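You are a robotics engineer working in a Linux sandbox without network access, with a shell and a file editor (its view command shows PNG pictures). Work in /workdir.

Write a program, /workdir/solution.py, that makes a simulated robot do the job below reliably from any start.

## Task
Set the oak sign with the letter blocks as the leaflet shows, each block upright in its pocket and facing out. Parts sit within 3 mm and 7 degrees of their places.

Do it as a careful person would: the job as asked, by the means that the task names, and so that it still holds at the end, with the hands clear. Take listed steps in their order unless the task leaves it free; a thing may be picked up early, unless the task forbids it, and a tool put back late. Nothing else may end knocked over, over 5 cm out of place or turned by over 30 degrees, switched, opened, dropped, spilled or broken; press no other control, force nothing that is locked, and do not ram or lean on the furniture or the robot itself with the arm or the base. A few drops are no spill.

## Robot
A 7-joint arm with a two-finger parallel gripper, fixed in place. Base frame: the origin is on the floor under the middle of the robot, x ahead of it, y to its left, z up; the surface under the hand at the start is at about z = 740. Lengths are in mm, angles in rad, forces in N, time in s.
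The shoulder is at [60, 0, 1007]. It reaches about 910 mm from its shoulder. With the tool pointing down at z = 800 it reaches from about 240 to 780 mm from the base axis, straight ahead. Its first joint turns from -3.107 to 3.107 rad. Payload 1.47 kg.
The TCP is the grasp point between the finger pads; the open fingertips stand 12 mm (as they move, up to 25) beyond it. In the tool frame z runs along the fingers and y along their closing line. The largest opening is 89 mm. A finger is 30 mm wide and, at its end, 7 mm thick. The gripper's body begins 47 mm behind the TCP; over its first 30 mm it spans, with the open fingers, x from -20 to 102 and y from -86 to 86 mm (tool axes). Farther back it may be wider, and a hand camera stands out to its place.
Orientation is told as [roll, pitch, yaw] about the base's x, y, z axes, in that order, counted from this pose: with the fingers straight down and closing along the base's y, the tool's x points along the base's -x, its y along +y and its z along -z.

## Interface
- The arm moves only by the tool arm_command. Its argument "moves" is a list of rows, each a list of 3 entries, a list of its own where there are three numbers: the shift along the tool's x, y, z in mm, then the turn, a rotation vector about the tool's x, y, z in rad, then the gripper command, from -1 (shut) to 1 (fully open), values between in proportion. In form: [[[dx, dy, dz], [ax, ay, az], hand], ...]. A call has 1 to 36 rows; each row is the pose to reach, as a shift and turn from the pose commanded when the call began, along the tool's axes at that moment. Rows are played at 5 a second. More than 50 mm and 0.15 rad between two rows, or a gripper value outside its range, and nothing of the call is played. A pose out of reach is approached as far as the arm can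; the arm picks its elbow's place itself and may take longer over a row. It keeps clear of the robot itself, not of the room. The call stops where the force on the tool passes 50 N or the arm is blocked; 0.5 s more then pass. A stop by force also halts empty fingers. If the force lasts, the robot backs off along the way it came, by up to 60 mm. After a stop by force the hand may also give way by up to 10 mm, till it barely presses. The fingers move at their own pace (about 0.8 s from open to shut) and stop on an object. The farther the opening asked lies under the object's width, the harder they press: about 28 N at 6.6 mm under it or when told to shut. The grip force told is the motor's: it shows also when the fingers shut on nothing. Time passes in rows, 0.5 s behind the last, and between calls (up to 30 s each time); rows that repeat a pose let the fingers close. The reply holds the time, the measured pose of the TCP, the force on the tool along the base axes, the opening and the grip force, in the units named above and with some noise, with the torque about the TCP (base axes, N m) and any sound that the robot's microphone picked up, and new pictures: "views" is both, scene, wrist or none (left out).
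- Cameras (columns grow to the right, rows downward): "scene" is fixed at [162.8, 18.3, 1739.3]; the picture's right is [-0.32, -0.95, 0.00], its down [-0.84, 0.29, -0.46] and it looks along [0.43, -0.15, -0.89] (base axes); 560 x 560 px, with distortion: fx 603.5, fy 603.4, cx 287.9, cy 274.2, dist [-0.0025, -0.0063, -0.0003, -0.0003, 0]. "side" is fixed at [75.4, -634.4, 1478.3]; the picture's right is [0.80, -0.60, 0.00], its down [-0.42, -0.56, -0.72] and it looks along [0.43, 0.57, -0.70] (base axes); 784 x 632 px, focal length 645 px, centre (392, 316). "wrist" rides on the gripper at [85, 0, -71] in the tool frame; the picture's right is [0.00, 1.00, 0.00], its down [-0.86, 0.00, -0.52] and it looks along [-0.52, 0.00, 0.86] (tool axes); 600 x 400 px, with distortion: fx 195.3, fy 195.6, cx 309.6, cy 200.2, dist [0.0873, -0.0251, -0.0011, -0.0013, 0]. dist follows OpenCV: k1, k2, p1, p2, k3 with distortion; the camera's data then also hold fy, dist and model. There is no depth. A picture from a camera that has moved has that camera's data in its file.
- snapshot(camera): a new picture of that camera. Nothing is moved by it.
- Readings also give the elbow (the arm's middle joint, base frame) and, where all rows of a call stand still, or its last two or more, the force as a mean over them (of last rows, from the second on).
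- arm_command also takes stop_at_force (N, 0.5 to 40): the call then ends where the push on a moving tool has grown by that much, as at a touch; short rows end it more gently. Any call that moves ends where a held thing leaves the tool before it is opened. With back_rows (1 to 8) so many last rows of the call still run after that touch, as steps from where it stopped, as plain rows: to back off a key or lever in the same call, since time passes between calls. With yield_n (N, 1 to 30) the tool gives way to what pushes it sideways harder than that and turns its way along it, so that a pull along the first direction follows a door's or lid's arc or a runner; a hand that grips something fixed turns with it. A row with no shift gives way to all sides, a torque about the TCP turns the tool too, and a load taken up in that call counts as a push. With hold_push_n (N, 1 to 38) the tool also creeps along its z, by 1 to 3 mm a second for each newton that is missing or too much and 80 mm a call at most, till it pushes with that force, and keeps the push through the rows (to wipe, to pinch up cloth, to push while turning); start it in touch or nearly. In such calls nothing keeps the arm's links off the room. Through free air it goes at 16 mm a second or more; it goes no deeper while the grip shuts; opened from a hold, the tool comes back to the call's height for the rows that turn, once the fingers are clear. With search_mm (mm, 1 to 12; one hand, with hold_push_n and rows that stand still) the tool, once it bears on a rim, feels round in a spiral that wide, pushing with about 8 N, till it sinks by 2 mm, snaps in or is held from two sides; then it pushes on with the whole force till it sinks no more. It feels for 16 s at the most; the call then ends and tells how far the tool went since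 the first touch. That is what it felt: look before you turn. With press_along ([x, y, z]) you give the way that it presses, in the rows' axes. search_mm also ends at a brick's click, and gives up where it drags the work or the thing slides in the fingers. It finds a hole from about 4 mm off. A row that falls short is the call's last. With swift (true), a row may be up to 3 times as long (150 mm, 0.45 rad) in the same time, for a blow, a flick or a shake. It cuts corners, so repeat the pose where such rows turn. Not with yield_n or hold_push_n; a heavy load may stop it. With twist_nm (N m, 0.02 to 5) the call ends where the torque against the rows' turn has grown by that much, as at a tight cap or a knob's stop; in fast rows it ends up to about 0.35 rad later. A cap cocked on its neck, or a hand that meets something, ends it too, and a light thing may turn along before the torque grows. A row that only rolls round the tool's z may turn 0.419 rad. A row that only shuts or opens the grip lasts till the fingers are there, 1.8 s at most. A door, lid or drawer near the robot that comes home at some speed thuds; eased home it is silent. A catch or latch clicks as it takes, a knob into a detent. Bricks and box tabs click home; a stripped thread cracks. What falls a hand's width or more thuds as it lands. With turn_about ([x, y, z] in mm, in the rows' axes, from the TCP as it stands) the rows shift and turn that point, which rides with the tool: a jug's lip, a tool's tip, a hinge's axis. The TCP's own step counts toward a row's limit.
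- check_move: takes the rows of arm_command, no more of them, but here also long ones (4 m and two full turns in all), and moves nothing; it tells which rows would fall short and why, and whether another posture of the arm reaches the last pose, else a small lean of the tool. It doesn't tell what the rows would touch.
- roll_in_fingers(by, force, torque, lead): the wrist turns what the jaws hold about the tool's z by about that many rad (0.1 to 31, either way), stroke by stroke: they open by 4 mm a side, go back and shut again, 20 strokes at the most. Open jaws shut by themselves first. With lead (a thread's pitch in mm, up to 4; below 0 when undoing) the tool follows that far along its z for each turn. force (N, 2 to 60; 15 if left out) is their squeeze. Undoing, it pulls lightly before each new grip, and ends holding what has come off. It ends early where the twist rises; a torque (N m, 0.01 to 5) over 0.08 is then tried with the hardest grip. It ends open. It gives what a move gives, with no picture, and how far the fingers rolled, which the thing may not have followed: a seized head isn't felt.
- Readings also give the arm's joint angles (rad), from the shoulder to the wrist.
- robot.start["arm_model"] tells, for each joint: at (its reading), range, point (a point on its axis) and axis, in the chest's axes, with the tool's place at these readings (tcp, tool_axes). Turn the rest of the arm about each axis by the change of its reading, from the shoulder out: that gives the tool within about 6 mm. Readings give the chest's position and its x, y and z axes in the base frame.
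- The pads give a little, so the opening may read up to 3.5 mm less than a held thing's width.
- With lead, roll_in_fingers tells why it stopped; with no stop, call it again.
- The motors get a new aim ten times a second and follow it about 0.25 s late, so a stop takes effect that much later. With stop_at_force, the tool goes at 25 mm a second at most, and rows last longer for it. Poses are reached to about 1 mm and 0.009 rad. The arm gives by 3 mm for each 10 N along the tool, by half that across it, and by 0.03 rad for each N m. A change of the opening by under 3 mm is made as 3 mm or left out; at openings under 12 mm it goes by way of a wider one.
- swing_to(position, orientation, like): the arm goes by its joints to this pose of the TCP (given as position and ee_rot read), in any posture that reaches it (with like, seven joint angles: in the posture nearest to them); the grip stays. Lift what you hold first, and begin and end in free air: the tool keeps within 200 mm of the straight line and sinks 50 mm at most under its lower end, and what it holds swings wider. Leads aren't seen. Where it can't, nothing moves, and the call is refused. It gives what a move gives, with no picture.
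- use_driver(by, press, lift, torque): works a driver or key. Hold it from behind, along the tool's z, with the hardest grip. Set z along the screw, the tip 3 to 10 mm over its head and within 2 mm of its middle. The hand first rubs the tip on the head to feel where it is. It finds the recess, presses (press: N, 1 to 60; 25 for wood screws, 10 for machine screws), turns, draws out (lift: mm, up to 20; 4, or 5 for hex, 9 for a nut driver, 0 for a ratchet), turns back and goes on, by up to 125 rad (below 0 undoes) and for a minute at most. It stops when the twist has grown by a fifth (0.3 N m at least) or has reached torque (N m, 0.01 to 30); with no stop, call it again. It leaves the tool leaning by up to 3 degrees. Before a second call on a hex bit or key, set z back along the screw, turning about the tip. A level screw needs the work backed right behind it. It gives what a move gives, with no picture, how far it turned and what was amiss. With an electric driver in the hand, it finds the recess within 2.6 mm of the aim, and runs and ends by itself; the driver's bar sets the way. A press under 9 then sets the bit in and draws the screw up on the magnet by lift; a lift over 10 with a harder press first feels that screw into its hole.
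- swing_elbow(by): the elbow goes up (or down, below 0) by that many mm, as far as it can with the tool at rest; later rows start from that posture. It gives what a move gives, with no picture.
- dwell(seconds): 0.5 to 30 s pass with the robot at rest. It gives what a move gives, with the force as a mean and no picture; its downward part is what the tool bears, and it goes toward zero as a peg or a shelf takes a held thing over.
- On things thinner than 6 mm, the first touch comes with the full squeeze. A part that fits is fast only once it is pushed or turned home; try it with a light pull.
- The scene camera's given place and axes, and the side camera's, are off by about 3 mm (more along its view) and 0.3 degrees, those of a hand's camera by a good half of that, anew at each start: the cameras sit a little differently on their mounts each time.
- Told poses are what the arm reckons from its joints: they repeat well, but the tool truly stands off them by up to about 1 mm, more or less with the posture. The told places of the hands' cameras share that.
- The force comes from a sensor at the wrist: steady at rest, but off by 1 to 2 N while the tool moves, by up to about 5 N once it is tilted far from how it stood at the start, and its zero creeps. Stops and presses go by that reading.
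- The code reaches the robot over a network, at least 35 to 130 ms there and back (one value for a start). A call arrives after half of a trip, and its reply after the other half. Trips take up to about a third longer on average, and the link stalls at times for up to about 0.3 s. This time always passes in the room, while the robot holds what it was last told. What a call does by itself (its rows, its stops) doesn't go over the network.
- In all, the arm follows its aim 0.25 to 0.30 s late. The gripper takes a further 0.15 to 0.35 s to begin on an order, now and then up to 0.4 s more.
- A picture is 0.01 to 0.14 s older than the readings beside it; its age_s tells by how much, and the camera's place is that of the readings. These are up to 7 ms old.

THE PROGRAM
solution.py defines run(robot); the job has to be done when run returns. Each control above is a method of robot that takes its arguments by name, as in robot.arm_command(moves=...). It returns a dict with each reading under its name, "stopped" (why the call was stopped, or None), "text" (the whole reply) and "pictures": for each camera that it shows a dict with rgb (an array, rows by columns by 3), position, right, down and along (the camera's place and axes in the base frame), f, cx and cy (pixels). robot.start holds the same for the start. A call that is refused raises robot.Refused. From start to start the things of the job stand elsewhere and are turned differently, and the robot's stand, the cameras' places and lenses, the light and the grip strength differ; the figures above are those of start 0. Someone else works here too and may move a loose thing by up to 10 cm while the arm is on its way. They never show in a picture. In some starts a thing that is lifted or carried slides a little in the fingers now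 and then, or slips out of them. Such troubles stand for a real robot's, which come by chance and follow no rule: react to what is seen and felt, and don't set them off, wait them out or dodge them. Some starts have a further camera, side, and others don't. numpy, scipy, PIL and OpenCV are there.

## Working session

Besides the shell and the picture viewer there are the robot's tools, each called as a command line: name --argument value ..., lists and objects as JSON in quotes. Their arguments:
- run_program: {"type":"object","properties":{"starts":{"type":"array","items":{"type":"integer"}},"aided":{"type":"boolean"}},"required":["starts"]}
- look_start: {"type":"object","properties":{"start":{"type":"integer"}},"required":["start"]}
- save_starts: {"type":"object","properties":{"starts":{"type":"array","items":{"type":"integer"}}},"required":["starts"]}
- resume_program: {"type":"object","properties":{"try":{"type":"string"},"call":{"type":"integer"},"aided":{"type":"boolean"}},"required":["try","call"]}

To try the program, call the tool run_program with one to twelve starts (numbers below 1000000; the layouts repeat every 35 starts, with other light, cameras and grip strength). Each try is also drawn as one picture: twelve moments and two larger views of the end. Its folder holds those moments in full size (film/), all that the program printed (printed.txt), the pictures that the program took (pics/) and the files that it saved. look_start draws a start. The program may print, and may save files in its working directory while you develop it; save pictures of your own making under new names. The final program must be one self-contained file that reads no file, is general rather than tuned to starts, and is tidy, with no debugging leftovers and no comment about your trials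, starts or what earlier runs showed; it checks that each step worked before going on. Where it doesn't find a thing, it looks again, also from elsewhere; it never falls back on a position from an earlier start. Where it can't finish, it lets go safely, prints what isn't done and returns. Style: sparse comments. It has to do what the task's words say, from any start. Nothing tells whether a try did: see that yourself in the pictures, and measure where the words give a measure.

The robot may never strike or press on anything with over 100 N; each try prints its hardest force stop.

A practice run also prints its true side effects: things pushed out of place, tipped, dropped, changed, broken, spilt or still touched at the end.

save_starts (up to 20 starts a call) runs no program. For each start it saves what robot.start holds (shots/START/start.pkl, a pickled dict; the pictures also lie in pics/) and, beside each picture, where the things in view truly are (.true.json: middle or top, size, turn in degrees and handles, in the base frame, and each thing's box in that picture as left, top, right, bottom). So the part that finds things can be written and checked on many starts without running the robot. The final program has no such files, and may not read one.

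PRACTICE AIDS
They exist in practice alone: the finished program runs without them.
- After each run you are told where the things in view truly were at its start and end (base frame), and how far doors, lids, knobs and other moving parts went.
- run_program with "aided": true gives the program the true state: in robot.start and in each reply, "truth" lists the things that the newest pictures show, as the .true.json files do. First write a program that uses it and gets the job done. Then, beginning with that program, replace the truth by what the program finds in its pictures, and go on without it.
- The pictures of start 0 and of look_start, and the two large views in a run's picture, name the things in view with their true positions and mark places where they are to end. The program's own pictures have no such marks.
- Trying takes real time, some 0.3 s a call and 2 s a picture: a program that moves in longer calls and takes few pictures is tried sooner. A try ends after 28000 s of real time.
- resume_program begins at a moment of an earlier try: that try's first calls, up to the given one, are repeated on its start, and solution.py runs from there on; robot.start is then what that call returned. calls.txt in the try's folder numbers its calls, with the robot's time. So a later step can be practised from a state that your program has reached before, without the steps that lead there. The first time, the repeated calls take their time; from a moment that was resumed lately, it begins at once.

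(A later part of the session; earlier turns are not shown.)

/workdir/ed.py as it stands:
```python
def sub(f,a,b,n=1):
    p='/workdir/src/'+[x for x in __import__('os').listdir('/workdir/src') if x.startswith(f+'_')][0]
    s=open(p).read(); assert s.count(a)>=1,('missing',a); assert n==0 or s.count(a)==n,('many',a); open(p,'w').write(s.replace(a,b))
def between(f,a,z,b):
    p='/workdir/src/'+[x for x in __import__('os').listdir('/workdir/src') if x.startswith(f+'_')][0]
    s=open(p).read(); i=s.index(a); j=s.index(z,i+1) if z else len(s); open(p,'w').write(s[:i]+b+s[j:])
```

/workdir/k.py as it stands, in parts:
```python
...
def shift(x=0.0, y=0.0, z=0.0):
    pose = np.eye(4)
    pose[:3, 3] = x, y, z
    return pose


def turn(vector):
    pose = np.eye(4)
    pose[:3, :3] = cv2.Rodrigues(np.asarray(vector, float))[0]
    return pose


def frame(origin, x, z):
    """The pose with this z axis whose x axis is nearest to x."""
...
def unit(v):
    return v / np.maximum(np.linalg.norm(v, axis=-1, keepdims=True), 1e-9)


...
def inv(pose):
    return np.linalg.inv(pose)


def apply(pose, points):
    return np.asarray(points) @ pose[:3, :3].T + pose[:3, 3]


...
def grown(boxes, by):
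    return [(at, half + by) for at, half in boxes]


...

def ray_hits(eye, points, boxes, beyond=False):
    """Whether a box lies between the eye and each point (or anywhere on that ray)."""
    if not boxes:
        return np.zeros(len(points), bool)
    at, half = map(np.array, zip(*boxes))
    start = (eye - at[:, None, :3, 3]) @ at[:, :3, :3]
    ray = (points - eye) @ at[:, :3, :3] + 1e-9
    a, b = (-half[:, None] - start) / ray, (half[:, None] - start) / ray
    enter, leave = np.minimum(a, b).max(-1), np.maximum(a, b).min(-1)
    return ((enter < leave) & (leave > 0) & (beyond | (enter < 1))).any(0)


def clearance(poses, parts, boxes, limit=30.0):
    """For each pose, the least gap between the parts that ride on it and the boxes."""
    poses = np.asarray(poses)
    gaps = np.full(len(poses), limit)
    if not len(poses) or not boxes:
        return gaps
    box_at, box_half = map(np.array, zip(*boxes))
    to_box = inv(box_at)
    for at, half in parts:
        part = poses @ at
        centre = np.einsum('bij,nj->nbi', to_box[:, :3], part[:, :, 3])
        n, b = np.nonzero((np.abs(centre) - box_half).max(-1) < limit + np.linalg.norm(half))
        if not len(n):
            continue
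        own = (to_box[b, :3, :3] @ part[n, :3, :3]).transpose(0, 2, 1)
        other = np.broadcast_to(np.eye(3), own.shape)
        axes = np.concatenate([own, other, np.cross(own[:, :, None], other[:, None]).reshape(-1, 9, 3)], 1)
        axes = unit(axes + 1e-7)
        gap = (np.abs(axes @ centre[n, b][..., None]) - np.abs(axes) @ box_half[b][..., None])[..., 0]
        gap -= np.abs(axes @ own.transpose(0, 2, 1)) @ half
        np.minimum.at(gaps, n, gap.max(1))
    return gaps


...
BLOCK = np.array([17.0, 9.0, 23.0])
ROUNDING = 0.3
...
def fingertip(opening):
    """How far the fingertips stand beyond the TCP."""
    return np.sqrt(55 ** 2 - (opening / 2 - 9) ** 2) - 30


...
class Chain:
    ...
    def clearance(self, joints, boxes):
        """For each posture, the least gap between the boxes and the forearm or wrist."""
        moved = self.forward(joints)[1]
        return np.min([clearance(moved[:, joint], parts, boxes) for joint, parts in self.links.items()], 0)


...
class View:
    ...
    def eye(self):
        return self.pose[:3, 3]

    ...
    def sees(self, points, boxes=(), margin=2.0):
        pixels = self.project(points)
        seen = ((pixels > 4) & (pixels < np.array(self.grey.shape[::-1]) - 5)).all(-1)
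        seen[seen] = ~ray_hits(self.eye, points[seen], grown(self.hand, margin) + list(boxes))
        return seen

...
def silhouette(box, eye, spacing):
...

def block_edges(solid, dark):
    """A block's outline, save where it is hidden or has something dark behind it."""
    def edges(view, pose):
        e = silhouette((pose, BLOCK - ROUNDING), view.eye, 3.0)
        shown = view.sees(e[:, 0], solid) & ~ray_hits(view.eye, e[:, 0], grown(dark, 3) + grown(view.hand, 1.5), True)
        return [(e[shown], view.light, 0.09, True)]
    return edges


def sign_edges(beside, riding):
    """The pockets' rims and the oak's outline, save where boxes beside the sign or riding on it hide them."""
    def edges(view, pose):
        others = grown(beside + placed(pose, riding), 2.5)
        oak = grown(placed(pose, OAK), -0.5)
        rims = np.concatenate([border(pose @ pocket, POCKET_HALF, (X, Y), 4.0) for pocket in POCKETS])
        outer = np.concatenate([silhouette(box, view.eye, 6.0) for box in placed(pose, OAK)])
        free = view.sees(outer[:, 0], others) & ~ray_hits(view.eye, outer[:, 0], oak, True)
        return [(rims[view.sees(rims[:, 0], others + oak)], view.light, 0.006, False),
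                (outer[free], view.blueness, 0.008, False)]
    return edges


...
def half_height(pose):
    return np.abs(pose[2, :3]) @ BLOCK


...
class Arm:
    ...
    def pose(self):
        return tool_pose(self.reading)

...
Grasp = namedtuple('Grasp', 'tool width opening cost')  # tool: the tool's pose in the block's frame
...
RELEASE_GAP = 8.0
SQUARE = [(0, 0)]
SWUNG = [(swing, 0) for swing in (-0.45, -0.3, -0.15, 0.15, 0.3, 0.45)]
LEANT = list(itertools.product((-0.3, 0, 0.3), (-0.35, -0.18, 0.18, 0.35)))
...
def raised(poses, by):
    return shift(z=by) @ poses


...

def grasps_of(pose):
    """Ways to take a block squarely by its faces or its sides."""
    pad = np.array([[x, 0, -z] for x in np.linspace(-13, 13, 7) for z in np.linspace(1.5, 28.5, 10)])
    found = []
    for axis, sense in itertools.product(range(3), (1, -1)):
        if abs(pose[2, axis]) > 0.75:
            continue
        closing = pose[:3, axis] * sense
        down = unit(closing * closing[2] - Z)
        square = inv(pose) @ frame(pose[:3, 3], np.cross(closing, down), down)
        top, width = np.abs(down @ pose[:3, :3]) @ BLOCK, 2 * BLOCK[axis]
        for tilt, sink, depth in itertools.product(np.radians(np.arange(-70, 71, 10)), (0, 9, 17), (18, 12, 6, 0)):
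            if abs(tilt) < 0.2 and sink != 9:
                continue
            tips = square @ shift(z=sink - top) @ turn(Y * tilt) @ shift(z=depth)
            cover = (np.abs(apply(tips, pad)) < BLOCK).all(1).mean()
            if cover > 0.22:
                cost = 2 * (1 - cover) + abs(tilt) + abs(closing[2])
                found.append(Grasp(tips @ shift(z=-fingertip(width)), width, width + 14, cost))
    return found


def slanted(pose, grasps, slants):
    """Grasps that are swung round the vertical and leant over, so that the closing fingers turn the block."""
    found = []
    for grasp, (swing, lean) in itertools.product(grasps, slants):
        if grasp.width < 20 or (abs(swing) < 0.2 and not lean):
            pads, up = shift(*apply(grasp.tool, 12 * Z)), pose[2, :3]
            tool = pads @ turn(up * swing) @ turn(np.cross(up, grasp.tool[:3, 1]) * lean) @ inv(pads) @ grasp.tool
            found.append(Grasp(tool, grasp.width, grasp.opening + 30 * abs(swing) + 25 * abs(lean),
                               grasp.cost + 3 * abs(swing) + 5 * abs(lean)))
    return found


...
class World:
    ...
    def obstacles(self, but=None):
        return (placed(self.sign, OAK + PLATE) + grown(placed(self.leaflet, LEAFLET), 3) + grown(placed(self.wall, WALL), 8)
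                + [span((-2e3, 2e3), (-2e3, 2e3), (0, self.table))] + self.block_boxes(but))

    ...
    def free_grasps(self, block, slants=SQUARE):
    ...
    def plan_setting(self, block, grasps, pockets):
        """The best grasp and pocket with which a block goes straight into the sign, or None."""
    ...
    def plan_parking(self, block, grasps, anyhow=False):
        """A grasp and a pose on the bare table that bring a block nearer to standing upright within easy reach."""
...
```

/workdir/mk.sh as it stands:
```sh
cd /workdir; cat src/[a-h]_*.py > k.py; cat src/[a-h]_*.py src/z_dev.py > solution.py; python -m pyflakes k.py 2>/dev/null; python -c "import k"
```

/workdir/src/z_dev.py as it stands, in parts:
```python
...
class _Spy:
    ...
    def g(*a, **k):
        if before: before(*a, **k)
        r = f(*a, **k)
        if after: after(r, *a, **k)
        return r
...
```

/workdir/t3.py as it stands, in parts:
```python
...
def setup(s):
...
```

run_program --starts '[0,1,2,3]' --aided true

```text
start 0: the program ran to its end; ended at 678 s after 397 calls; force stops 0; side effects: none; picture: runs/009_start0/film.png
truly, at the start (base frame, mm): oak sign base middle [593.0, -76.0, 777.0], turned -89.0 degrees; letter block middle [390.0, -445.0, 763.0], turned -59.0 degrees; letter block middle [578.0, 237.0, 763.0], turned 130.0 degrees; letter block middle [446.0, 20.0, 763.0], turned 116.0 degrees; letter block middle [578.0, -313.0, 763.0], turned 131.0 degrees; letter block middle [644.0, 235.0, 763.0], turned -131.0 degrees; letter block middle [691.0, -154.0, 763.0], turned 3.0 degrees; letter block middle [608.0, 108.0, 763.0], turned -16.0 degrees; letter block middle [543.0, -252.0, 763.0], turned 28.0 degrees; letter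 block middle [473.0, -55.0, 763.0], turned 100.0 degrees; letter block middle [492.0, -332.0, 763.0], turned 108.0 degrees; letter block middle [617.0, -259.0, 763.0], turned -48.0 degrees
truly, at the end (base frame, mm): oak sign base middle [593.0, -76.0, 777.0], turned -89.0 degrees; letter block middle [627.0, 23.0, 827.0], turned -89.0 degrees; letter block middle [628.0, -17.0, 827.0], turned -89.0 degrees; letter block middle [629.0, -56.0, 827.0], turned -90.0 degrees; letter block middle [629.0, -95.0, 827.0], turned -89.0 degrees; letter block middle [630.0, -134.0, 827.0], turned -89.0 degrees; letter block middle [631.0, -172.0, 827.0], turned -89.0 degrees; letter block middle [558.0, 1.0, 783.0], turned -89.0 degrees; letter block middle [558.0, -37.0, 783.0], turned -89.0 degrees; letter block middle [559.0, -77.0, 783.0], turned -89.0 degrees; letter block middle [560.0, -116.0, 783.0], turned -89.0 degrees; letter block middle [560.0, -155.0, 783.0], turned -89.0 degrees
Empty: []

start 1: the program ran to its end; ended at 940 s after 490 calls; force stops 0; side effects: none; picture: runs/009_start1/film.png
truly, at the start (base frame, mm): oak sign base middle [558.0, 61.0, 777.0], turned 131.0 degrees; letter block middle [537.0, -353.0, 763.0], turned -161.0 degrees; letter block middle [542.0, 411.0, 763.0], turned -178.0 degrees; letter block middle [601.0, 252.0, 763.0], turned -147.0 degrees; letter block middle [343.0, -63.0, 763.0], turned -45.0 degrees; letter block middle [804.0, 270.0, 763.0], turned -85.0 degrees; letter block middle [496.0, -213.0, 763.0], turned 168.0 degrees; letter block middle [706.0, 256.0, 763.0], turned 122.0 degrees; letter block middle [570.0, -283.0, 763.0], turned -37.0 degrees; letter block middle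 [450.0, 251.0, 763.0], turned 65.0 degrees; letter block middle [563.0, -133.0, 763.0], turned 42.0 degrees; letter block middle [706.0, -404.0, 763.0], turned -36.0 degrees; leaflet middle [858.0, -58.0, 873.0], turned -91.0 degrees
truly, at the end (base frame, mm): oak sign base middle [556.0, 59.0, 777.0], turned 132.0 degrees; letter block middle [595.0, -37.0, 827.0], turned 132.0 degrees; letter block middle [569.0, -8.0, 827.0], turned 132.0 degrees; letter block middle [542.0, 21.0, 827.0], turned 133.0 degrees; letter block middle [517.0, 50.0, 827.0], turned 132.0 degrees; letter block middle [625.0, 375.0, 749.0], turned -28.0 degrees; letter block middle [464.0, 108.0, 827.0], turned 132.0 degrees; letter block middle [634.0, 25.0, 783.0], turned 132.0 degrees; letter block middle [608.0, 54.0, 783.0], turned 132.0 degrees; letter block middle [582.0, 83.0, 783.0], turned 132.0 degrees; letter block middle [556.0, 112.0, 783.0], turned 132.0 degrees; letter block middle [529.0, 140.0, 783.0], turned 132.0 degrees
Looking again: a block slipped out of the fingers
Empty: [9]

start 2: the program ran to its end; ended at 699 s after 396 calls; force stops 0; side effects: none; picture: runs/009_start2/film.png
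truly, at the start (base frame, mm): oak sign base middle [447.0, 100.0, 777.0], turned -105.0 degrees; letter block middle [610.0, 44.0, 763.0], turned -162.0 degrees; letter block middle [683.0, 27.0, 763.0], turned -84.0 degrees; letter block middle [551.0, 449.0, 763.0], turned -107.0 degrees; letter block middle [667.0, -117.0, 763.0], turned 2.0 degrees; letter block middle [623.0, 436.0, 763.0], turned -69.0 degrees; letter block middle [559.0, -346.0, 763.0], turned 9.0 degrees; letter block middle [595.0, 300.0, 763.0], turned -113.0 degrees; letter block middle [575.0, -291.0, 763.0], turned 93.0 degrees; letter block middle [489.0, 338.0, 763.0], turned 160.0 degrees; letter block middle [515.0, -236.0, 763.0], turned -24.0 degrees; letter block middle [658.0, -243.0, 763.0], turned -9.0 degrees
truly, at the end (base frame, mm): oak sign base middle [447.0, 99.0, 777.0], turned -105.0 degrees; letter block middle [506.0, 184.0, 827.0], turned -105.0 degrees; letter block middle [496.0, 146.0, 827.0], turned -105.0 degrees; letter block middle [487.0, 108.0, 827.0], turned -105.0 degrees; letter block middle [477.0, 71.0, 827.0], turned -105.0 degrees; letter block middle [467.0, 33.0, 827.0], turned -105.0 degrees; letter block middle [457.0, -4.0, 827.0], turned -105.0 degrees; letter block middle [434.0, 183.0, 783.0], turned -105.0 degrees; letter block middle [424.0, 145.0, 783.0], turned -106.0 degrees; letter block middle [414.0, 107.0, 783.0], turned -105.0 degrees; letter block middle [404.0, 71.0, 783.0], turned -105.0 degrees; letter block middle [394.0, 32.0, 783.0], turned -105.0 degrees
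Empty: []

start 3: the program ran to its end; ended at 858 s after 447 calls; force stops 0; side effects: none; picture: runs/009_start3/film.png
truly, at the start (base frame, mm): oak sign base middle [702.0, -6.0, 777.0], turned 94.0 degrees; letter block middle [598.0, -144.0, 763.0], turned 49.0 degrees; letter block middle [486.0, 53.0, 763.0], turned 28.0 degrees; letter block middle [603.0, 330.0, 763.0], turned -105.0 degrees; letter block middle [483.0, -292.0, 763.0], turned 126.0 degrees; letter block middle [607.0, 268.0, 763.0], turned -12.0 degrees; letter block middle [718.0, -245.0, 763.0], turned 28.0 degrees; letter block middle [642.0, 226.0, 763.0], turned -175.0 degrees; letter block middle [414.0, -124.0, 763.0], turned -28.0 degrees; letter block middle [723.0, 267.0, 763.0], turned 22.0 degrees; letter block middle [469.0, -139.0, 763.0], turned -158.0 degrees; letter block middle [666.0, -420.0, 763.0], turned 37.0 degrees
truly, at the end (base frame, mm): oak sign base middle [702.0, -6.0, 777.0], turned 94.0 degrees; letter block middle [672.0, -106.0, 827.0], turned 93.0 degrees; letter block middle [669.0, -66.0, 827.0], turned 94.0 degrees; letter block middle [664.0, 12.0, 827.0], turned 94.0 degrees; letter block middle [667.0, -28.0, 827.0], turned 95.0 degrees; letter block middle [662.0, 50.0, 827.0], turned 94.0 degrees; letter block middle [659.0, 90.0, 827.0], turned 94.0 degrees; letter block middle [740.0, -81.0, 783.0], turned 94.0 degrees; letter block middle [738.0, -43.0, 783.0], turned 94.0 degrees; letter block middle [735.0, -3.0, 783.0], turned 93.0 degrees; letter block middle [733.0, 36.0, 783.0], turned 94.0 degrees; letter block middle [730.0, 75.0, 783.0], turned 94.0 degrees
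Empty: []
```

```bash
cd /workdir; ls runs/009_start0; for s in 0 1 2 3; do echo == $s; grep -E "SURPRISE|SEARCH|found|mount|END|PARK|REFUSED|text|Error" runs/009_start$s/log.txt | cut -c1-250 | head -20; done
```

```text
calls.txt
film
film.png
log.pkl
log.txt
pics
printed.txt
solution.py
== 0
  54 c37 mount [-1.38 -1.13  2.34 -0.08 -0.12  0.12] (593.7 -75.4 740.5 y-89.0 z1.00)
  61 c42 found 0.96 0.95 0.95 0.95 0.93 0.93 0.93 0.92 0.90 0.86 0.84(543.2 -252.2 763.3 y28.3 z1.00) 0.56(892.1 -339.9 757.6 y176.7 z0.00)
 538 c300   SEARCH [ 0.67 -0.97  9.31 -0.23 -0.17  0.63]
 572 c320   SEARCH [ 0.61 -1.09  9.    0.23 -0.12 -0.46]
 635 c359   SEARCH [-1.24  0.38  9.23  0.36 -0.06 -0.39]
 678 c397 found 0.60(888.6 -338.9 757.5 y172.1 z0.00)
 678 c397 END cpu 64.16
== 1
  54 c36 mount [-1.08  0.09  4.22 -0.16  0.07  0.06] (556.6 60.3 739.4 y131.4 z1.00)
  62 c41 found 0.98 0.97 0.97 0.97 0.96 0.96 0.95 0.94 0.94 0.90 0.89
 340 c151   SEARCH [ 0.68 -2.07  8.3  -2.29 -0.24  0.4 ]
 474 c215   SEARCH [ 1.52 -2.94  0.89 -0.03 -1.72 -1.98]
 476 c216 PARK (430.0 275.0 762.4 y126.6 z1.00)
 520 c243   SEARCH [0.02 0.94 9.   0.   0.   0.06]
 542 c256 PARK (455.0 300.0 762.4 y97.2 z1.00)
 744 c375 PARK (520.0 315.0 762.4 y-110.6 z1.00)
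 775 c394   text heard: thud
 775 c394   text stopped in row 4: the held thing left the tool; the commanded pose is now the measured one
 777 c394 SURPRISE a block slipped out of the fingers
 822 c429 found 0.99(625.0 375.3 748.4 y151.6 z0.00)
 940 c490 found
 940 c490 END cpu 104.03
== 2
  57 c37 mount [-0.23 -0.05  0.4   0.03 -0.07 -0.16] (448.4 99.9 739.8 y-105.3 z1.00)
  64 c42 found 0.96 0.96 0.96 0.96 0.96 0.94 0.93 0.93 0.88 0.87 0.82(558.9 -346.9 762.4 y9.5 z1.00)
 352 c177   SEARCH [ 1.07 -0.8   9.41  0.17 -0.86  0.81]
 420 c217   SEARCH [0.71 0.53 9.4  0.4  0.   0.11]
 469 c239   SEARCH [ 1.37  0.27  8.39  0.57  0.17 -0.17]
 622 c338   SEARCH [ 0.75  0.01  9.1   0.29  0.11 -0.63]
 699 c396 found 0.52(173.0 180.0 756.8 y90.0 z0.00)
 699 c396 END cpu 69.48
== 3
  50 c36 mount [-2.49  0.18  4.7   0.04  0.36 -0.35] (701.0 -6.3 739.1 y93.6 z1.00)
  59 c41 found 0.97 0.97 0.96 0.94 0.93 0.91 0.88 0.83(665.6 -422.2 761.3 y37.2 z1.00) 0.83(606.8 268.3 762.6 y167.9 z1.00) 0.73(602.8 329.8 762.0 y74.2 z1.00) 0.72(642.4 225.7 762.1 y-177.0 z1.00)
 123 c64 found 0.89 0.82(1034.6 239.3 755.4 y89.6 z0.00) 0.76(642.2 225.0 761.9 y5.1 z1.00) 0.61(1044.8 431.1 747.4 y1.2 z0.00)
 459 c220   SEARCH [-1.49 -2.21  8.17 -2.2   0.51  0.46]
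 511 c253 PARK (420.0 -420.0 762.1 y70.6 z1.00)
 605 c304   SEARCH [ 1.24 -1.2   8.31 -1.61 -0.41  1.08]
 645 c324   SEARCH [ 0.13 -0.69  8.5  -0.4  -0.52  1.03]
 698 c345   SEARCH [ 1.78 -1.98  9.49 -0.98  0.12 -0.4 ]
 742 c368   SEARCH [ 0.84 -0.87  9.3  -0.4  -0.34 -0.12]
 858 c447 found
 858 c447 END cpu 99.98
```

```bash
cd /workdir && sed -i 's/  */ /g' runs/009_start*/log.txt; awk '($1>=320 && $1<=345)||($1>=440 && $1<=500)||($1>=720)' runs/009_start1/log.txt | cut -c1-170; grep -n "thud\|left the" runs/009_start1/calls.txt | head; sed -n 392,396p runs/009_start1/calls.txt | cut -c1-200
```

```text
 327 c148 fit measure_hold [28] sup 1.00 2 [ 0.33 0. -0.49 0. -0.08 -0. ] ERR [-1.2 0.8 0.3] 1 t0
 327 c148 hold 0.63
 327 c148 fit set_in [28] sup 1.00 242 [ 0.27 -0.24 0.08 0. 0. -0. ] ERR [ -1.4 -0.3 -37.5] 0 t0
 330 c150 stopped arm_command stopped in row 5: the force on the tool changed by as much as was aske [ 0. -0.1 -0.3]
 332 c151 stopped arm_command stopped in row 3: it sank and bears again, or is held from two sides; [-0.5 0.5 1. ]
 340 c151 SEARCH [ 0.68 -2.07 8.3 -2.29 -0.24 0.4 ]
 340 c151 release at (607.4 54.3 783.4 y131.1 z1.00) ERR [-0.6 0.3 0.4] 0 t2 [-0.5 0.5 1. ]
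 343 c154 fit confirm [29] sup 0.00 0 [-0. 0. 0. 0. 0. -0.] ERR [-0.4 0.6 -0.5] 0 t0
 343 c154 fit confirm [29] sup 0.00 0 [-0. 0. 0. 0. 0. -0.] ERR [-0.4 0.6 -0.5] 0 t0
 343 c154 set done True
 343 c154 PICK 4 (449.7 251.2 762.9 y65.3 z1.00) w 18.00 32.00 cost 0.20 tilt 0.00 [ 0. -0. 21.]
 451 c212 fit measure_hold [40] sup 0.00 0 [-0. 0. 0. 0. 0. -0.] ERR [-0.5 0.8 2.5] 0 t2
 451 c212 hold 0.00
 451 c212 fit set_in [40] sup 0.98 172 [ 0.03 -0.22 -0.71 0. 0. -0.12] ERR [ -1.1 -0.7 -37.9] 0 t0
 455 c214 stopped arm_command stopped in row 8: the force on the tool changed by as much as was aske [-0.7 -0.2 0.5]
 474 c215 SEARCH [ 1.52 -2.94 0.89 -0.03 -1.72 -1.98]
 476 c216 set done False
 476 c216 PARK (430.0 275.0 762.4 y126.6 z1.00)
 481 c221 fit measure_hold [41] sup 1.00 15 [ 0.77 0.2 -0.5 -0. -0.95 -0. ] ERR [-0.5 0.8 1.8] 0 t2
 481 c221 hold 1.39
 481 c222 stopped arm_command stopped in row 15: the force on the tool changed by as much as was ask [-0.5 -0.5 0.8]
 485 c222 release at (430.4 275.4 765.6 y126.4 z1.00) ERR [-0.6 0.4 2.6] 0 t1 [-0.5 -0.5 0.8]
 488 c225 fit confirm [42] sup 1.00 62 [ 0.37 -0.08 0.29 0. 0. -0.1 ] ERR [-0.7 0.7 -0.3] 1 t0
 488 c225 PICK E (430.3 275.7 762.7 y126.5 z1.00) w 18.00 32.00 cost 0.20 tilt 0.00 [-0. -0. 21.]
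 721 c361 fit measure_hold [70] sup 1.00 5 [-0.09 0. -0.14 -0. 0.02 -0. ] ERR [ 0.5 -0.9 -0.1] 0 t0
 721 c361 hold 0.18
 721 c361 fit set_in [70] sup 0.96 47 [0.39 0.86 0.34 0. 0. 0.34] ERR [ -1.8 -0.1 -36.5] 1 t0
 724 c363 stopped arm_command stopped in row 9: the force on the tool changed by as much as was aske [-0.6 -0.3 1.3]
 726 c363 release at (542.3 20.4 827.2 y132.2 z1.00) ERR [ 0.3 -0.6 0.2] 0 t0 [-0.6 -0.3 1.3]
 729 c366 fit confirm [71] sup 0.00 0 [0. 0. 0. 0. 0. 0.] ERR [-0.4 -0.1 0.5] -0 t0
 729 c366 fit confirm [71] sup 0.00 0 [0. 0. 0. 0. 0. 0.] ERR [-0.4 -0.1 0.5] -0 t0
 729 c366 set done True
 729 c366 PICK I (804.2 270.3 762.8 y-84.8 z1.00) w 34.00 48.00 cost 1.06 tilt 20.00 [ 0. -2.19 12.03]
 737 c371 fit confirm [72] sup 0.73 62 [ 0.12 0.08 0.16 0. 0. -0.23] ERR [ 0.3 0.1 -0. ] -0 t0
 737 c371 fit confirm [72] sup 0.73 62 [ 0.12 0.08 0.17 0. 0. -0.35] ERR [ 0.3 0.1 -0. ] -0 t0
 740 c373 fit confirm [73] sup 0.67 55 [-0.14 0.21 -0.52 0. 0. 0.27] ERR [ 0.5 0.3 -0.5] 0 t0
 740 c373 fit confirm [73] sup 0.67 55 [-0.14 0.23 -0.51 0. 0. 0.35] ERR [ 0.5 0.3 -0.5] 0 t0
 742 c374 closed 34.10
 744 c375 PARK (520.0 315.0 762.4 y-110.6 z1.00)
 752 c380 fit measure_hold [74] sup 1.00 20 [ 0. -0.03 -0.02 -0.27 -0. -0. ] ERR [-0.3 -0.2 -0.4] -0 t0
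 752 c380 hold 0.15
 752 c381 stopped arm_command stopped in row 16: the force on the tool changed by as much as was ask [-0.4 -0.2 1. ]
 756 c381 release at (520.2 315.5 762.3 y-110.4 z1.00) ERR [ 0.2 -0.5 -0.7] -0 t0 [-0.4 -0.2 1. ]
 759 c384 fit confirm [75] sup 1.00 62 [ 0.07 -0.24 0.16 0. 0. 0.3 ] ERR [-0. -0.5 -0.4] -0 t0
 759 c384 PICK I (520.0 315.5 762.6 y-110.3 z1.00) w 18.00 32.00 cost 0.20 tilt 0.00 [ 0. 0. 21.]
 769 c389 fit confirm [76] sup 0.98 62 [-0.14 -0.19 0.1 0. 0. 0.14] ERR [-0.2 -0.3 -0.3] -0 t0
 772 c391 fit confirm [77] sup 0.87 62 [-0.27 0.06 0.35 0. 0. -0.02] ERR [-0. -0. 0.] -0 t0
 774 c392 closed 18.00
 775 c393 SET 9
 775 c394 stopped arm_command stopped in row 4: the held thing left the tool; the commanded pose is [-0.4 -0.3 0.3]
 775 c394 text heard: thud
 775 c394 text stopped in row 4: the held thing left the tool; the commanded pose is now the measured one
 777 c394 SURPRISE a block slipped out of the fingers
 822 c429 fit find_sign [82, 83, 84] sup 0.92 1124 [ 2.86 -3.1 0.89 0. 0. 0.27] ERR [ -0.6 0.2 -36.7] 0 t0
 822 c429 fit find_sign [82, 83, 84] sup 0.54 1193 [-3.5 2.73 3.17 0. 0. 0.09] ERR [ -1.3 0.4 -34.4] -180 t0
 822 c429 found 0.99(625.0 375.3 748.4 y151.6 z0.00)
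 822 c429 blocks 11
 858 c435 fit confirm [85] sup 0.77 62 [ 0.65 -0.08 0.64 -0. 0.06 0. ] ERR [-0.3 1.1 -0.7] 180 t90
 858 c435 fit confirm [85] sup 0.77 62 [ 0.72 -0.18 0.7 0. 0.08 0. ] ERR [-0.3 1.2 -0.8] 180 t90
 858 c435 read True (624.7 376.1 748.3 y-28.3 z0.00) I 0.99 0.63 0.62
 858 c435 PICK N (496.1 -213.1 762.5 y167.7 z1.00) w 18.00 32.00 cost 0.20 tilt 0.00 [ 0. 0. 21.]
 868 c440 fit confirm [86] sup 0.90 62 [-0.27 0.03 0.27 0. 0. 0.48] ERR [ 0.4 -0.2 -0.2] 0 t0
 871 c442 fit confirm [87] sup 0.82 62 [-0.31 0.16 0.44 0. 0. 0.08] ERR [ 0.6 -0.4 0.2] 0 t0
 873 c443 closed 18.00
 874 c444 SET 10
 882 c449 fit measure_hold [88] sup 0.70 20 [ 0.15 -0.13 -0.17 0. -0.92 0. ] ERR [ 0.2 -0.2 -0.1] 0 t0
 882 c449 hold 0.69
 882 c449 fit set_in [88] sup 0.99 68 [-0.5 0.76 0.25 0. 0. -0.4 ] ERR [ -0.8 -0.7 -36.5] -0 t0
 885 c451 stopped arm_command stopped in row 9: the force on the tool changed by as much as was aske [-0.1 -0.1 0.9]
 888 c451 release at (464.2 107.3 827.1 y131.9 z1.00) ERR [ 0.2 -0.7 0.1] -0 t0 [-0.1 -0.1 0.9]
 891 c454 fit confirm [89] sup 1.00 27 [-0.59 0.09 0.13 0. 0. -0.02] ERR [ 0.3 -0.9 0.7] -0 t0
 891 c454 set done True
 940 c490 fit find_sign [94, 95, 96] sup 0.91 955 [ 3.24 -2.97 1.4 0. 0. 0.15] ERR [ -1. 0.4 -36.2] 0 t0
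 940 c490 fit find_sign [94, 95, 96] sup 0.62 961 [-3.54 2.65 2.91 0. 0. 0.03] ERR [ -1.4 0.4 -34.7] -180 t0
 940 c490 found
 940 c490 blocks 11
 940 c490 END cpu 104.03
392 773.9 s arm_command
393 775.4 s arm_command
394 777.1 s arm_command
395 778.0 s arm_command
396 780.9 s arm_command
```

View /workdir/runs/009_start1/film.png

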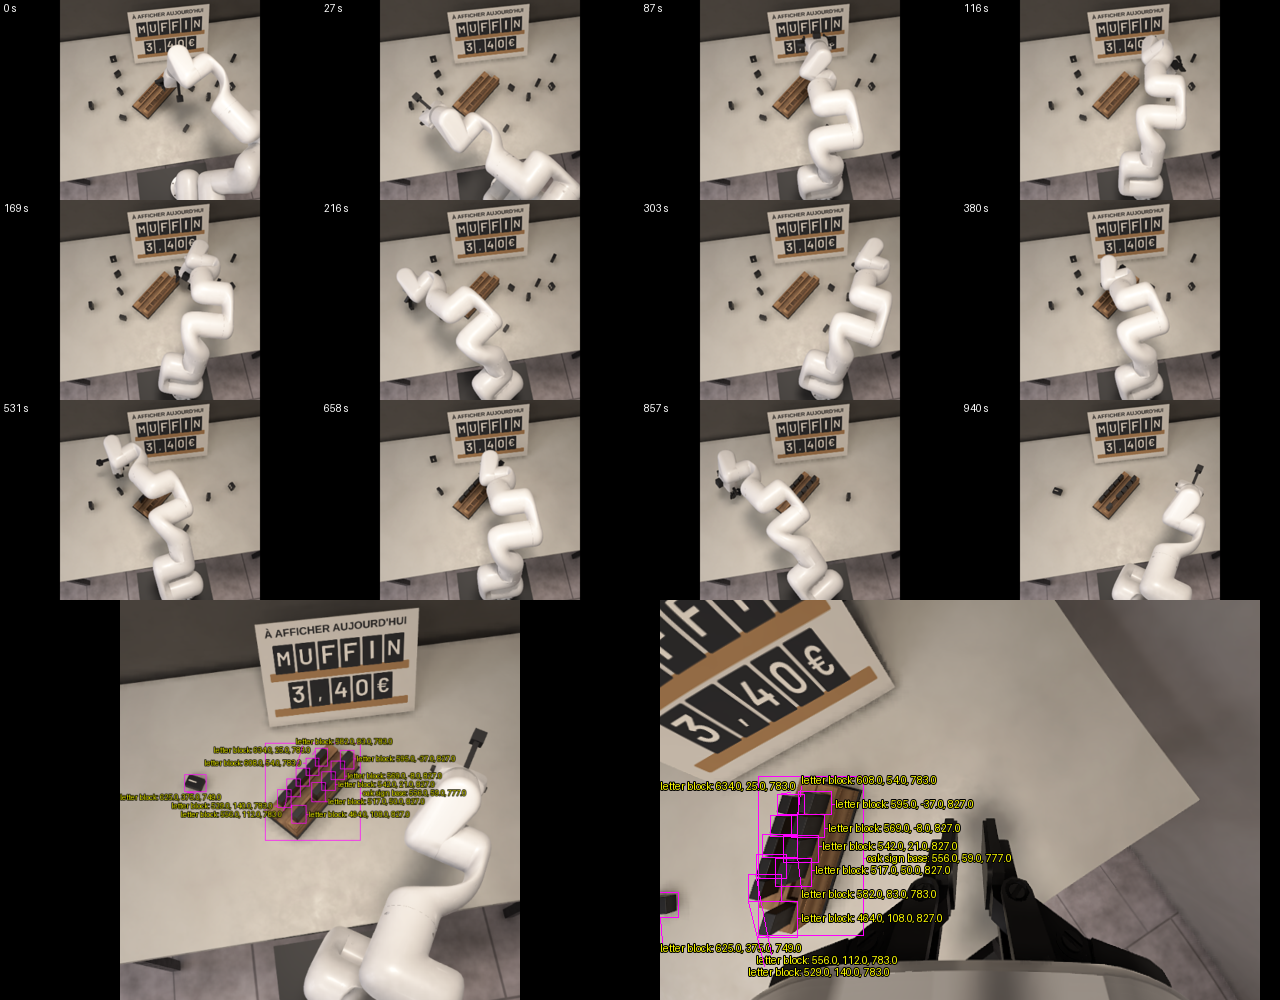

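```bash
cd /workdir && grep -E "PICK|set_in|release|SEARCH|read " runs/009_start3/log.txt | cut -c1-140 | awk '{$1="";print}' | head -64; cat > t10.py <<'EOF'
from t3 import *
d,w=setup(1); w.blocks=w.blocks[:1]; b=w.blocks[0]
b.pose=shift(625,375,749)@turn(Z*-.5)@turn(-X*np.pi/2); b.matches=np.zeros(11)
print(len(grasps_of(b.pose))); gs=w.free_grasps(b)
print(sorted({(g.width,round(np.degrees(np.arccos(min(1,-(b.pose@g.tool)[2,2])))),round(g.cost,1)) for g in gs}))
EOF
python t10.py
```

```text
 c69 read False (602.8 330.4 762.8 y-104.8 z1.00)
 c75 read True (602.6 329.3 762.2 y-104.9 z1.00) F 1.00 1.00 0.73
 c80 read False (606.5 268.0 761.9 y-11.4 z1.00)
 c86 read True (608.2 267.2 762.6 y-11.7 z1.00) I 0.99 0.62 0.62
 c93 read True (641.6 225.6 761.5 y-174.6 z1.00) 3 0.97 0.66 0.64
 c98 read False (723.5 266.1 761.3 y22.2 z1.00)
 c105 read True (724.6 266.7 762.3 y22.0 z1.00) 4 0.99 0.65 0.64
 c105 read True (1034.6 239.3 755.4 y89.6 z0.00)
 c112 read False (485.3 52.4 762.1 y28.0 z1.00)
 c118 read True (487.1 53.0 762.9 y28.4 z1.00) U 0.98 0.90 0.74
 c124 read True (468.1 -139.9 762.3 y-158.6 z1.00) 0 0.99 0.89 0.78
 c129 read False (413.5 -124.3 762.1 y-27.9 z1.00)
 c135 read True (415.4 -125.7 763.0 y-28.1 z1.00) , 0.99 0.60 0.35
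 c141 read True (482.6 -292.4 761.7 y126.2 z1.00) F 0.99 0.99 0.72
 c146 read True (598.1 -143.7 762.5 y49.8 z1.00) M 0.99 0.85 0.68
 c152 read False (718.4 -246.9 761.8 y28.4 z1.00)
 c158 read True (718.1 -246.3 762.2 y28.6 z1.00) N 0.98 0.88 0.75
 c164 read False (665.2 -422.3 762.0 y37.1 z1.00)
 c164 read True (665.2 -422.3 762.0 y37.1 z1.00)
 c164 PICK 3 (641.6 225.6 761.5 y-174.6 z1.00) w 18.00 32.00 cost 2.11 tilt 10.00 [-4.34 0. 38.62]
 c179 fit set_in [35] sup 0.97 198 [1.09 0.97 0.22 0. 0. 0.42] ERR [ -2. 0.7 -37.7] 0 t0
 c181 release at (740.6 -81.4 782.8 y94.1 z1.00) ERR [-0.4 -0.4 -0.2] -1 t0 [ 0.5 -0.9 0.7]
 c184 PICK , (415.4 -125.7 763.0 y-28.1 z1.00) w 18.00 32.00 cost 0.20 tilt 0.00 [ 0. 0. 21.]
 c198 fit set_in [39] sup 1.00 242 [-0.84 -1.4 -0.01 0. 0. -0.29] ERR [ -0.6 -0. -37.7] -0 t0
 c200 release at (738.7 -42.8 782.8 y93.9 z1.00) ERR [-0.3 -0.8 -0.2] -0 t0 [-0.2 -0.3 0.4]
 c203 PICK 4 (724.6 266.7 762.3 y22.0 z1.00) w 18.00 32.00 cost 0.35 tilt 10.00 [-1.22 -0. 20.89]
 c217 fit set_in [43] sup 0.99 247 [-0.57 -0.22 -0.23 0. 0. -0.05] ERR [ -0.3 -0.6 -37.9] -0 t0
 c220 SEARCH [-1.49 -2.21 8.17 -2.2 0.51 0.46]
 c220 release at (735.2 -4.4 782.6 y92.9 z1.00) ERR [ 0.2 -1.4 -0.4] -0 t1 [ 0.3 -0.1 1.3]
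 c223 PICK 0 (468.1 -139.9 762.3 y-158.6 z1.00) w 18.00 32.00 cost 0.20 tilt 0.00 [ 0. 0. 21.]
 c238 fit set_in [47] sup 1.00 170 [0.95 1.01 0.11 0. 0. 0.2 ] ERR [ -1.4 0.3 -37.8] -0 t0
 c240 release at (733.5 35.1 782.3 y93.8 z1.00) ERR [ 0.5 -0.9 -0.7] -0 t0 [ 0.4 -0.3 0.8]
 c243 PICK ? (665.2 -422.3 762.0 y37.1 z1.00) w 18.00 32.00 cost 0.40 tilt 20.00 [-2.39 -0. 12.58]
 c259 release at (420.2 -420.1 761.7 y70.6 z1.00) ERR [ 0.2 -1.1 -1.3] -0 t0 [-0.1 -0.1 1.1]
 c267 read True (419.8 -418.4 761.8 y70.9 z1.00) E 0.98 0.79 0.75
 c267 PICK E (419.8 -418.4 761.8 y70.9 z1.00) w 18.00 32.00 cost 0.20 tilt 0.00 [ 0. -0. 21.]
 c282 fit set_in [56] sup 0.94 158 [0.03 0.15 0.29 0. 0. 0. ] ERR [ -1.6 0.3 -37.5] -0 t0
 c284 release at (730.5 74.1 782.2 y93.9 z1.00) ERR [ 0.5 -0.9 -0.8] -0 t0 [ 0.9 -0.6 0.9]
 c287 PICK M (598.1 -143.7 762.5 y49.8 z1.00) w 18.00 32.00 cost 0.20 tilt 0.00 [ 0. 0. 21.]
 c301 fit set_in [60] sup 0.96 134 [ 0.52 0.37 0.14 0. 0. -0.33] ERR [ -2. 0.8 -37.4] -0 t0
 c304 SEARCH [ 1.24 -1.2 8.31 -1.61 -0.41 1.08]
 c304 release at (672.4 -107.2 826.3 y92.6 z1.00) ERR [ 0.4 -1.2 -0.7] -0 t1 [2.2 1.2 7. ]
 c307 PICK U (487.1 53.0 762.9 y28.4 z1.00) w 18.00 32.00 cost 0.20 tilt 0.00 [-0. -0. 21.]
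 c321 fit set_in [64] sup 0.98 104 [-0.92 -0.79 0.3 0. 0. 0.12] ERR [ -1.1 -0. -37.1] -0 t0
 c324 SEARCH [ 0.13 -0.69 8.5 -0.4 -0.52 1.03]
 c324 release at (669.4 -66.7 826.4 y92.7 z1.00) ERR [ 0.4 -0.7 -0.6] -0 t1 [-0.1 -0.5 0. ]
 c327 PICK F (482.6 -292.4 761.7 y126.2 z1.00) w 18.00 32.00 cost 0.20 tilt 0.00 [ 0. 0. 21.]
 c342 fit set_in [68] sup 0.94 50 [1.2 1.53 0.36 0. 0. 0.16] ERR [ -2.7 1.1 -36.7] -0 t0
 c345 SEARCH [ 1.78 -1.98 9.49 -0.98 0.12 -0.4 ]
 c345 release at (667.9 -29.1 826.4 y94.3 z1.00) ERR [ 0.9 -1.1 -0.6] -1 t1 [1.3 2.1 6.8]
 c348 PICK F (602.6 329.3 762.2 y-104.9 z1.00) w 18.00 32.00 cost 0.20 tilt 0.00 [-0. 0. 21.]
 c365 fit set_in [72] sup 1.00 22 [-0. -0.21 0.03 0. 0. -0.16] ERR [ -2.5 1.1 -36.7] -0 t0
 c368 SEARCH [ 0.84 -0.87 9.3 -0.4 -0.34 -0.12]
 c368 release at (664.6 10.9 826.8 y93.8 z1.00) ERR [ 0.6 -1.1 -0.2] -0 t0 [ 0.8 -0.9 0.9]
 c371 PICK I (608.2 267.2 762.6 y-11.7 z1.00) w 18.00 32.00 cost 0.20 tilt 0.00 [ 0. 0. 21.]
 c386 fit set_in [76] sup 0.99 110 [-1.51 -1.19 -0.23 0. 0. -0.18] ERR [ -1.2 -0.3 -36.9] -0 t0
 c388 release at (662.8 50.1 827.2 y93.4 z1.00) ERR [0.8 0.1 0.2] -1 t1 [ 0. -0.2 0.4]
 c391 PICK N (718.1 -246.3 762.2 y28.6 z1.00) w 18.00 32.00 cost 0.20 tilt 0.00 [ 0. 0. 21.]
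 c406 fit set_in [80] sup 0.97 39 [0.59 1.17 0.2 0. 0. 0.15] ERR [ -2.4 0.2 -36.7] -0 t0
 c408 release at (659.5 88.8 826.5 y93.6 z1.00) ERR [ 0.5 -1.2 -0.5] -0 t0 [ 1.2 -0.8 0.8]
564
[(np.float64(34.0), 0, np.float64(1.4)), (np.float64(34.0), 0, np.float64(1.6)), (np.float64(34.0), 10, np.float64(1.6)), (np.float64(34.0), 20, np.float64(2.2)), (np.float64(34.0), 40, np.float64(2.7)), (np.float64(34.0), 50, np.float64(3.0)), (np.float64(46.0), 0, np.float64(1.4)), (np.float64(46.0), 0, np.float64(1.6)), (np.float64(46.0), 10, np.float64(1.6)), (np.float64(46.0), 20, np.float64(2.2)), (np.float64(46.0), 40, np.float64(2.7)), (np.float64(46.0), 40, np.float64(2.8)), (np.float64(46.0), 50, np.float64(3.0))]
```

```bash
cd /workdir && python - <<'EOF'
from ed import *
between('a','def ray_hits','def clearance','''def ray_depth(eye, points, boxes):
    """Where the ray from the eye through each point first meets a box: 1 at the point, inf if nowhere."""
    if not boxes:
        return np.full(len(points), np.inf)
    at, half = map(np.array, zip(*boxes))
    start = (eye - at[:, None, :3, 3]) @ at[:, :3, :3]
    ray = (points - eye) @ at[:, :3, :3] + 1e-9
    a, b = (-half[:, None] - start) / ray, (half[:, None] - start) / ray
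    enter, leave = np.minimum(a, b).max(-1), np.maximum(a, b).min(-1)
    return np.where((enter < leave) & (leave > 0), enter, np.inf).min(0)


def ray_hits(eye, points, boxes, beyond=False):
    """Whether a box lies between the eye and each point (or anywhere on that ray)."""
    return ray_depth(eye, points, boxes) < (np.inf if beyond else 1)


''')
between('d','def block_edges','def sign_edges','''def block_edges(solid, dark):
    """A block's outline, save where it is hidden or has something dark behind it."""
    def edges(view, pose):
        e = silhouette((pose, BLOCK - ROUNDING), view.eye, 3.0)
        dark_behind = ray_depth(view.eye, e[:, 0], grown(dark, 3) + grown(view.hand, 1.5)) < ray_depth(view.eye, e[:, 0], solid)
        return [(e[view.sees(e[:, 0], solid) & ~dark_behind], view.light, 0.09, True)]
    return edges


''')
between('g','def grasps_of','def slanted','''def grasps_of(pose):
    """Ways to take a block squarely by two opposite faces, with the fingertips above its lowest point."""
    pad = np.array([[x, 0, -z] for x in np.linspace(-14, 14, 15) for z in np.linspace(1, 29, 15)])
    floor, found = pose[2, 3] - half_height(pose) + 3.5, []
    for axis, sense in itertools.product(range(3), (1, -1)):
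        if abs(pose[2, axis]) > 0.75:
            continue
        closing = pose[:3, axis] * sense
        down = unit(closing * closing[2] - Z)
        square = frame(pose[:3, 3], np.cross(closing, down), down)
        (length, _, top), width = np.abs(square[:3, :3].T @ pose[:3, :3]) @ BLOCK, 2 * BLOCK[axis]
        offsets = (0,) if abs(pose[2, 2]) > 0.99 else (0, length - 11, 11 - length)
        for tilt, offset, sink, depth in itertools.product(TILTS, offsets, (0, 9, 17), (18, 12, 6, 0)):
            if abs(tilt) < 0.2 and sink != 9:
                continue
            tips = square @ shift(offset, 0, sink - top) @ turn(Y * tilt) @ shift(z=depth)
            excess = floor - apply(tips, [15 * X, -15 * X])[:, 2].min()
            tips = inv(pose) @ raised(tips, max(excess, 0))
            cover = (np.abs(apply(tips, pad)) < BLOCK).all(1).mean()
            if cover > 0.22 and excess < 7:
                cost = 2 * (1 - cover) + abs(tilt) + abs(closing[2]) + 0.01 * abs(offset)
                found.append(Grasp(tips @ shift(z=-fingertip(width)), width, width + 14, cost))
    return found


''')
sub('g','SQUARE =','TILTS = np.radians(np.arange(-70, 71, 10))\nSQUARE =')
EOF
sh mk.sh; cat > t10.py <<'EOF'
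from t3 import *
import sys
def tl(p): return round(np.degrees(np.arccos(np.clip(-p[2,2],-1,1))))
rng=np.random.default_rng(int(sys.argv[1]))
for n in range(int(sys.argv[2])):
    s=rng.integers(35); d,w=setup(s); b=w.blocks[0]
    while True:
        rest=[turn(-X*np.pi/2),turn(X*np.pi/2),turn(Y*np.pi/2),turn(Y*np.pi)][n%4]
        c=w.blocks[rng.integers(1,11)].pose[:2,3]+rng.normal(0,70,2)
        b.pose=shift(*c,740+half_height(rest))@turn(Z*rng.uniform(0,7))@rest
        if clearance([raised(b.pose,3)],[(np.eye(4),BLOCK)],w.obstacles(b))[0]>2: break
    w.blocks=[b]
    b.matches=np.zeros(11); out=[]; t=time.time()
    for it in range(5):
        gs=w.free_grasps(b)
        if w.plan_setting(b,gs,[7]): out.append('SET'); break
        for sl in (SQUARE,SWUNG,LEANT):
            p=w.plan_parking(b,w.free_grasps(b,sl))
            if p: break
        if not p: out.append('FAIL %d'%len(gs)); break
        g=p[0]; out.append('w%d/%d %d>%d c%.1f z%.0f'%(g.width,g.opening,tl(b.pose@g.tool),tl(p[1]@g.tool),g.cost,p[1][2,2])); b.pose=p[1]
    print(s,n%4,'r%.0f'%np.hypot(c[0]-60,c[1]),out,'%.0fs'%(time.time()-t),flush=True)
EOF
export OMP_NUM_THREADS=1; (python t10.py 1 16 >/tmp/a.txt & python t10.py 2 16 > /tmp/b.txt; wait); cat /tmp/a.txt /tmp/b.txt
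```

```text
16 0 r645 ['w34/48 30>60 c2.5 z1', 'SET'] 1s
8 1 r472 ['w34/48 30>60 c2.5 z1', 'SET'] 1s
22 2 r818 ['SET'] 1s
11 3 r750 ['w34/48 10>10 c1.1 z-1', 'w18/32 0>0 c0.3 z-1', 'w18/32 0>0 c0.3 z-1', 'w18/32 0>0 c0.3 z-1', 'w18/32 0>0 c0.3 z-1'] 11s
4 0 r775 ['FAIL 29'] 2s
26 1 r234 ['w34/48 30>60 c2.5 z1', 'SET'] 1s
33 2 r579 ['w18/32 30>60 c1.0 z1', 'SET'] 2s
5 3 r700 ['w18/32 0>0 c0.3 z-1', 'w18/32 0>0 c0.3 z-1', 'w18/32 0>0 c0.3 z-1', 'w18/32 0>0 c0.3 z-1', 'w18/32 0>0 c0.3 z-1'] 13s
27 0 r457 ['w34/48 30>60 c2.5 z1', 'SET'] 1s
18 1 r505 ['w34/48 40>50 c2.7 z1', 'SET'] 1s
29 2 r504 ['SET'] 1s
30 3 r436 ['w18/32 0>0 c0.3 z-1', 'w18/32 0>0 c0.3 z-1', 'w18/32 0>0 c0.3 z-1', 'w18/32 0>0 c0.3 z-1', 'w18/32 0>0 c0.3 z-1'] 11s
29 0 r522 ['w34/48 30>60 c2.5 z1', 'SET'] 1s
24 1 r684 ['FAIL 165'] 2s
1 2 r495 ['SET'] 1s
31 3 r584 ['w18/32 0>0 c0.3 z-1', 'w18/32 0>0 c0.3 z-1', 'w18/32 0>0 c0.3 z-1', 'w18/32 0>0 c0.3 z-1', 'w18/32 0>0 c0.3 z-1'] 12s
29 0 r575 ['w34/48 30>60 c2.5 z1', 'SET'] 1s
11 1 r538 ['w34/48 40>50 c2.7 z1', 'SET'] 1s
19 2 r483 ['SET'] 1s
26 3 r632 ['w18/32 0>0 c0.3 z-1', 'w18/32 0>0 c0.3 z-1', 'w18/32 0>0 c0.3 z-1', 'w18/32 0>0 c0.3 z-1', 'w18/32 0>0 c0.3 z-1'] 13s
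32 0 r355 ['FAIL 167'] 2s
11 1 r584 ['w34/48 30>60 c2.5 z1', 'SET'] 1s
15 2 r708 ['w18/45 30>63 c2.4 z1', 'SET'] 5s
15 3 r717 ['w18/32 10>10 c0.4 z-1', 'w18/32 0>0 c0.3 z-1', 'w18/32 0>0 c0.3 z-1', 'w18/32 0>0 c0.3 z-1', 'w18/32 0>0 c0.3 z-1'] 11s
7 0 r437 ['w34/48 30>60 c2.5 z1', 'SET'] 1s
15 1 r690 ['w34/48 30>60 c2.5 z1', 'SET'] 2s
1 2 r153 ['w18/45 40>55 c3.0 z1', 'SET'] 6s
20 3 r691 ['w18/32 0>0 c0.3 z-1', 'w18/32 60>30 c2.5 z0', 'w18/32 50>40 c1.5 z1', 'SET'] 4s
24 0 r598 ['w34/48 40>50 c2.7 z1', 'SET'] 1s
12 1 r703 ['w34/48 40>50 c2.7 z1', 'SET'] 1s
5 2 r679 ['FAIL 486'] 8s
9 3 r555 ['w18/32 0>0 c0.3 z-1', 'w18/32 0>0 c0.3 z-1', 'w18/32 0>0 c0.3 z-1', 'w18/32 0>0 c0.3 z-1', 'w18/32 0>0 c0.3 z-1'] 11s
```

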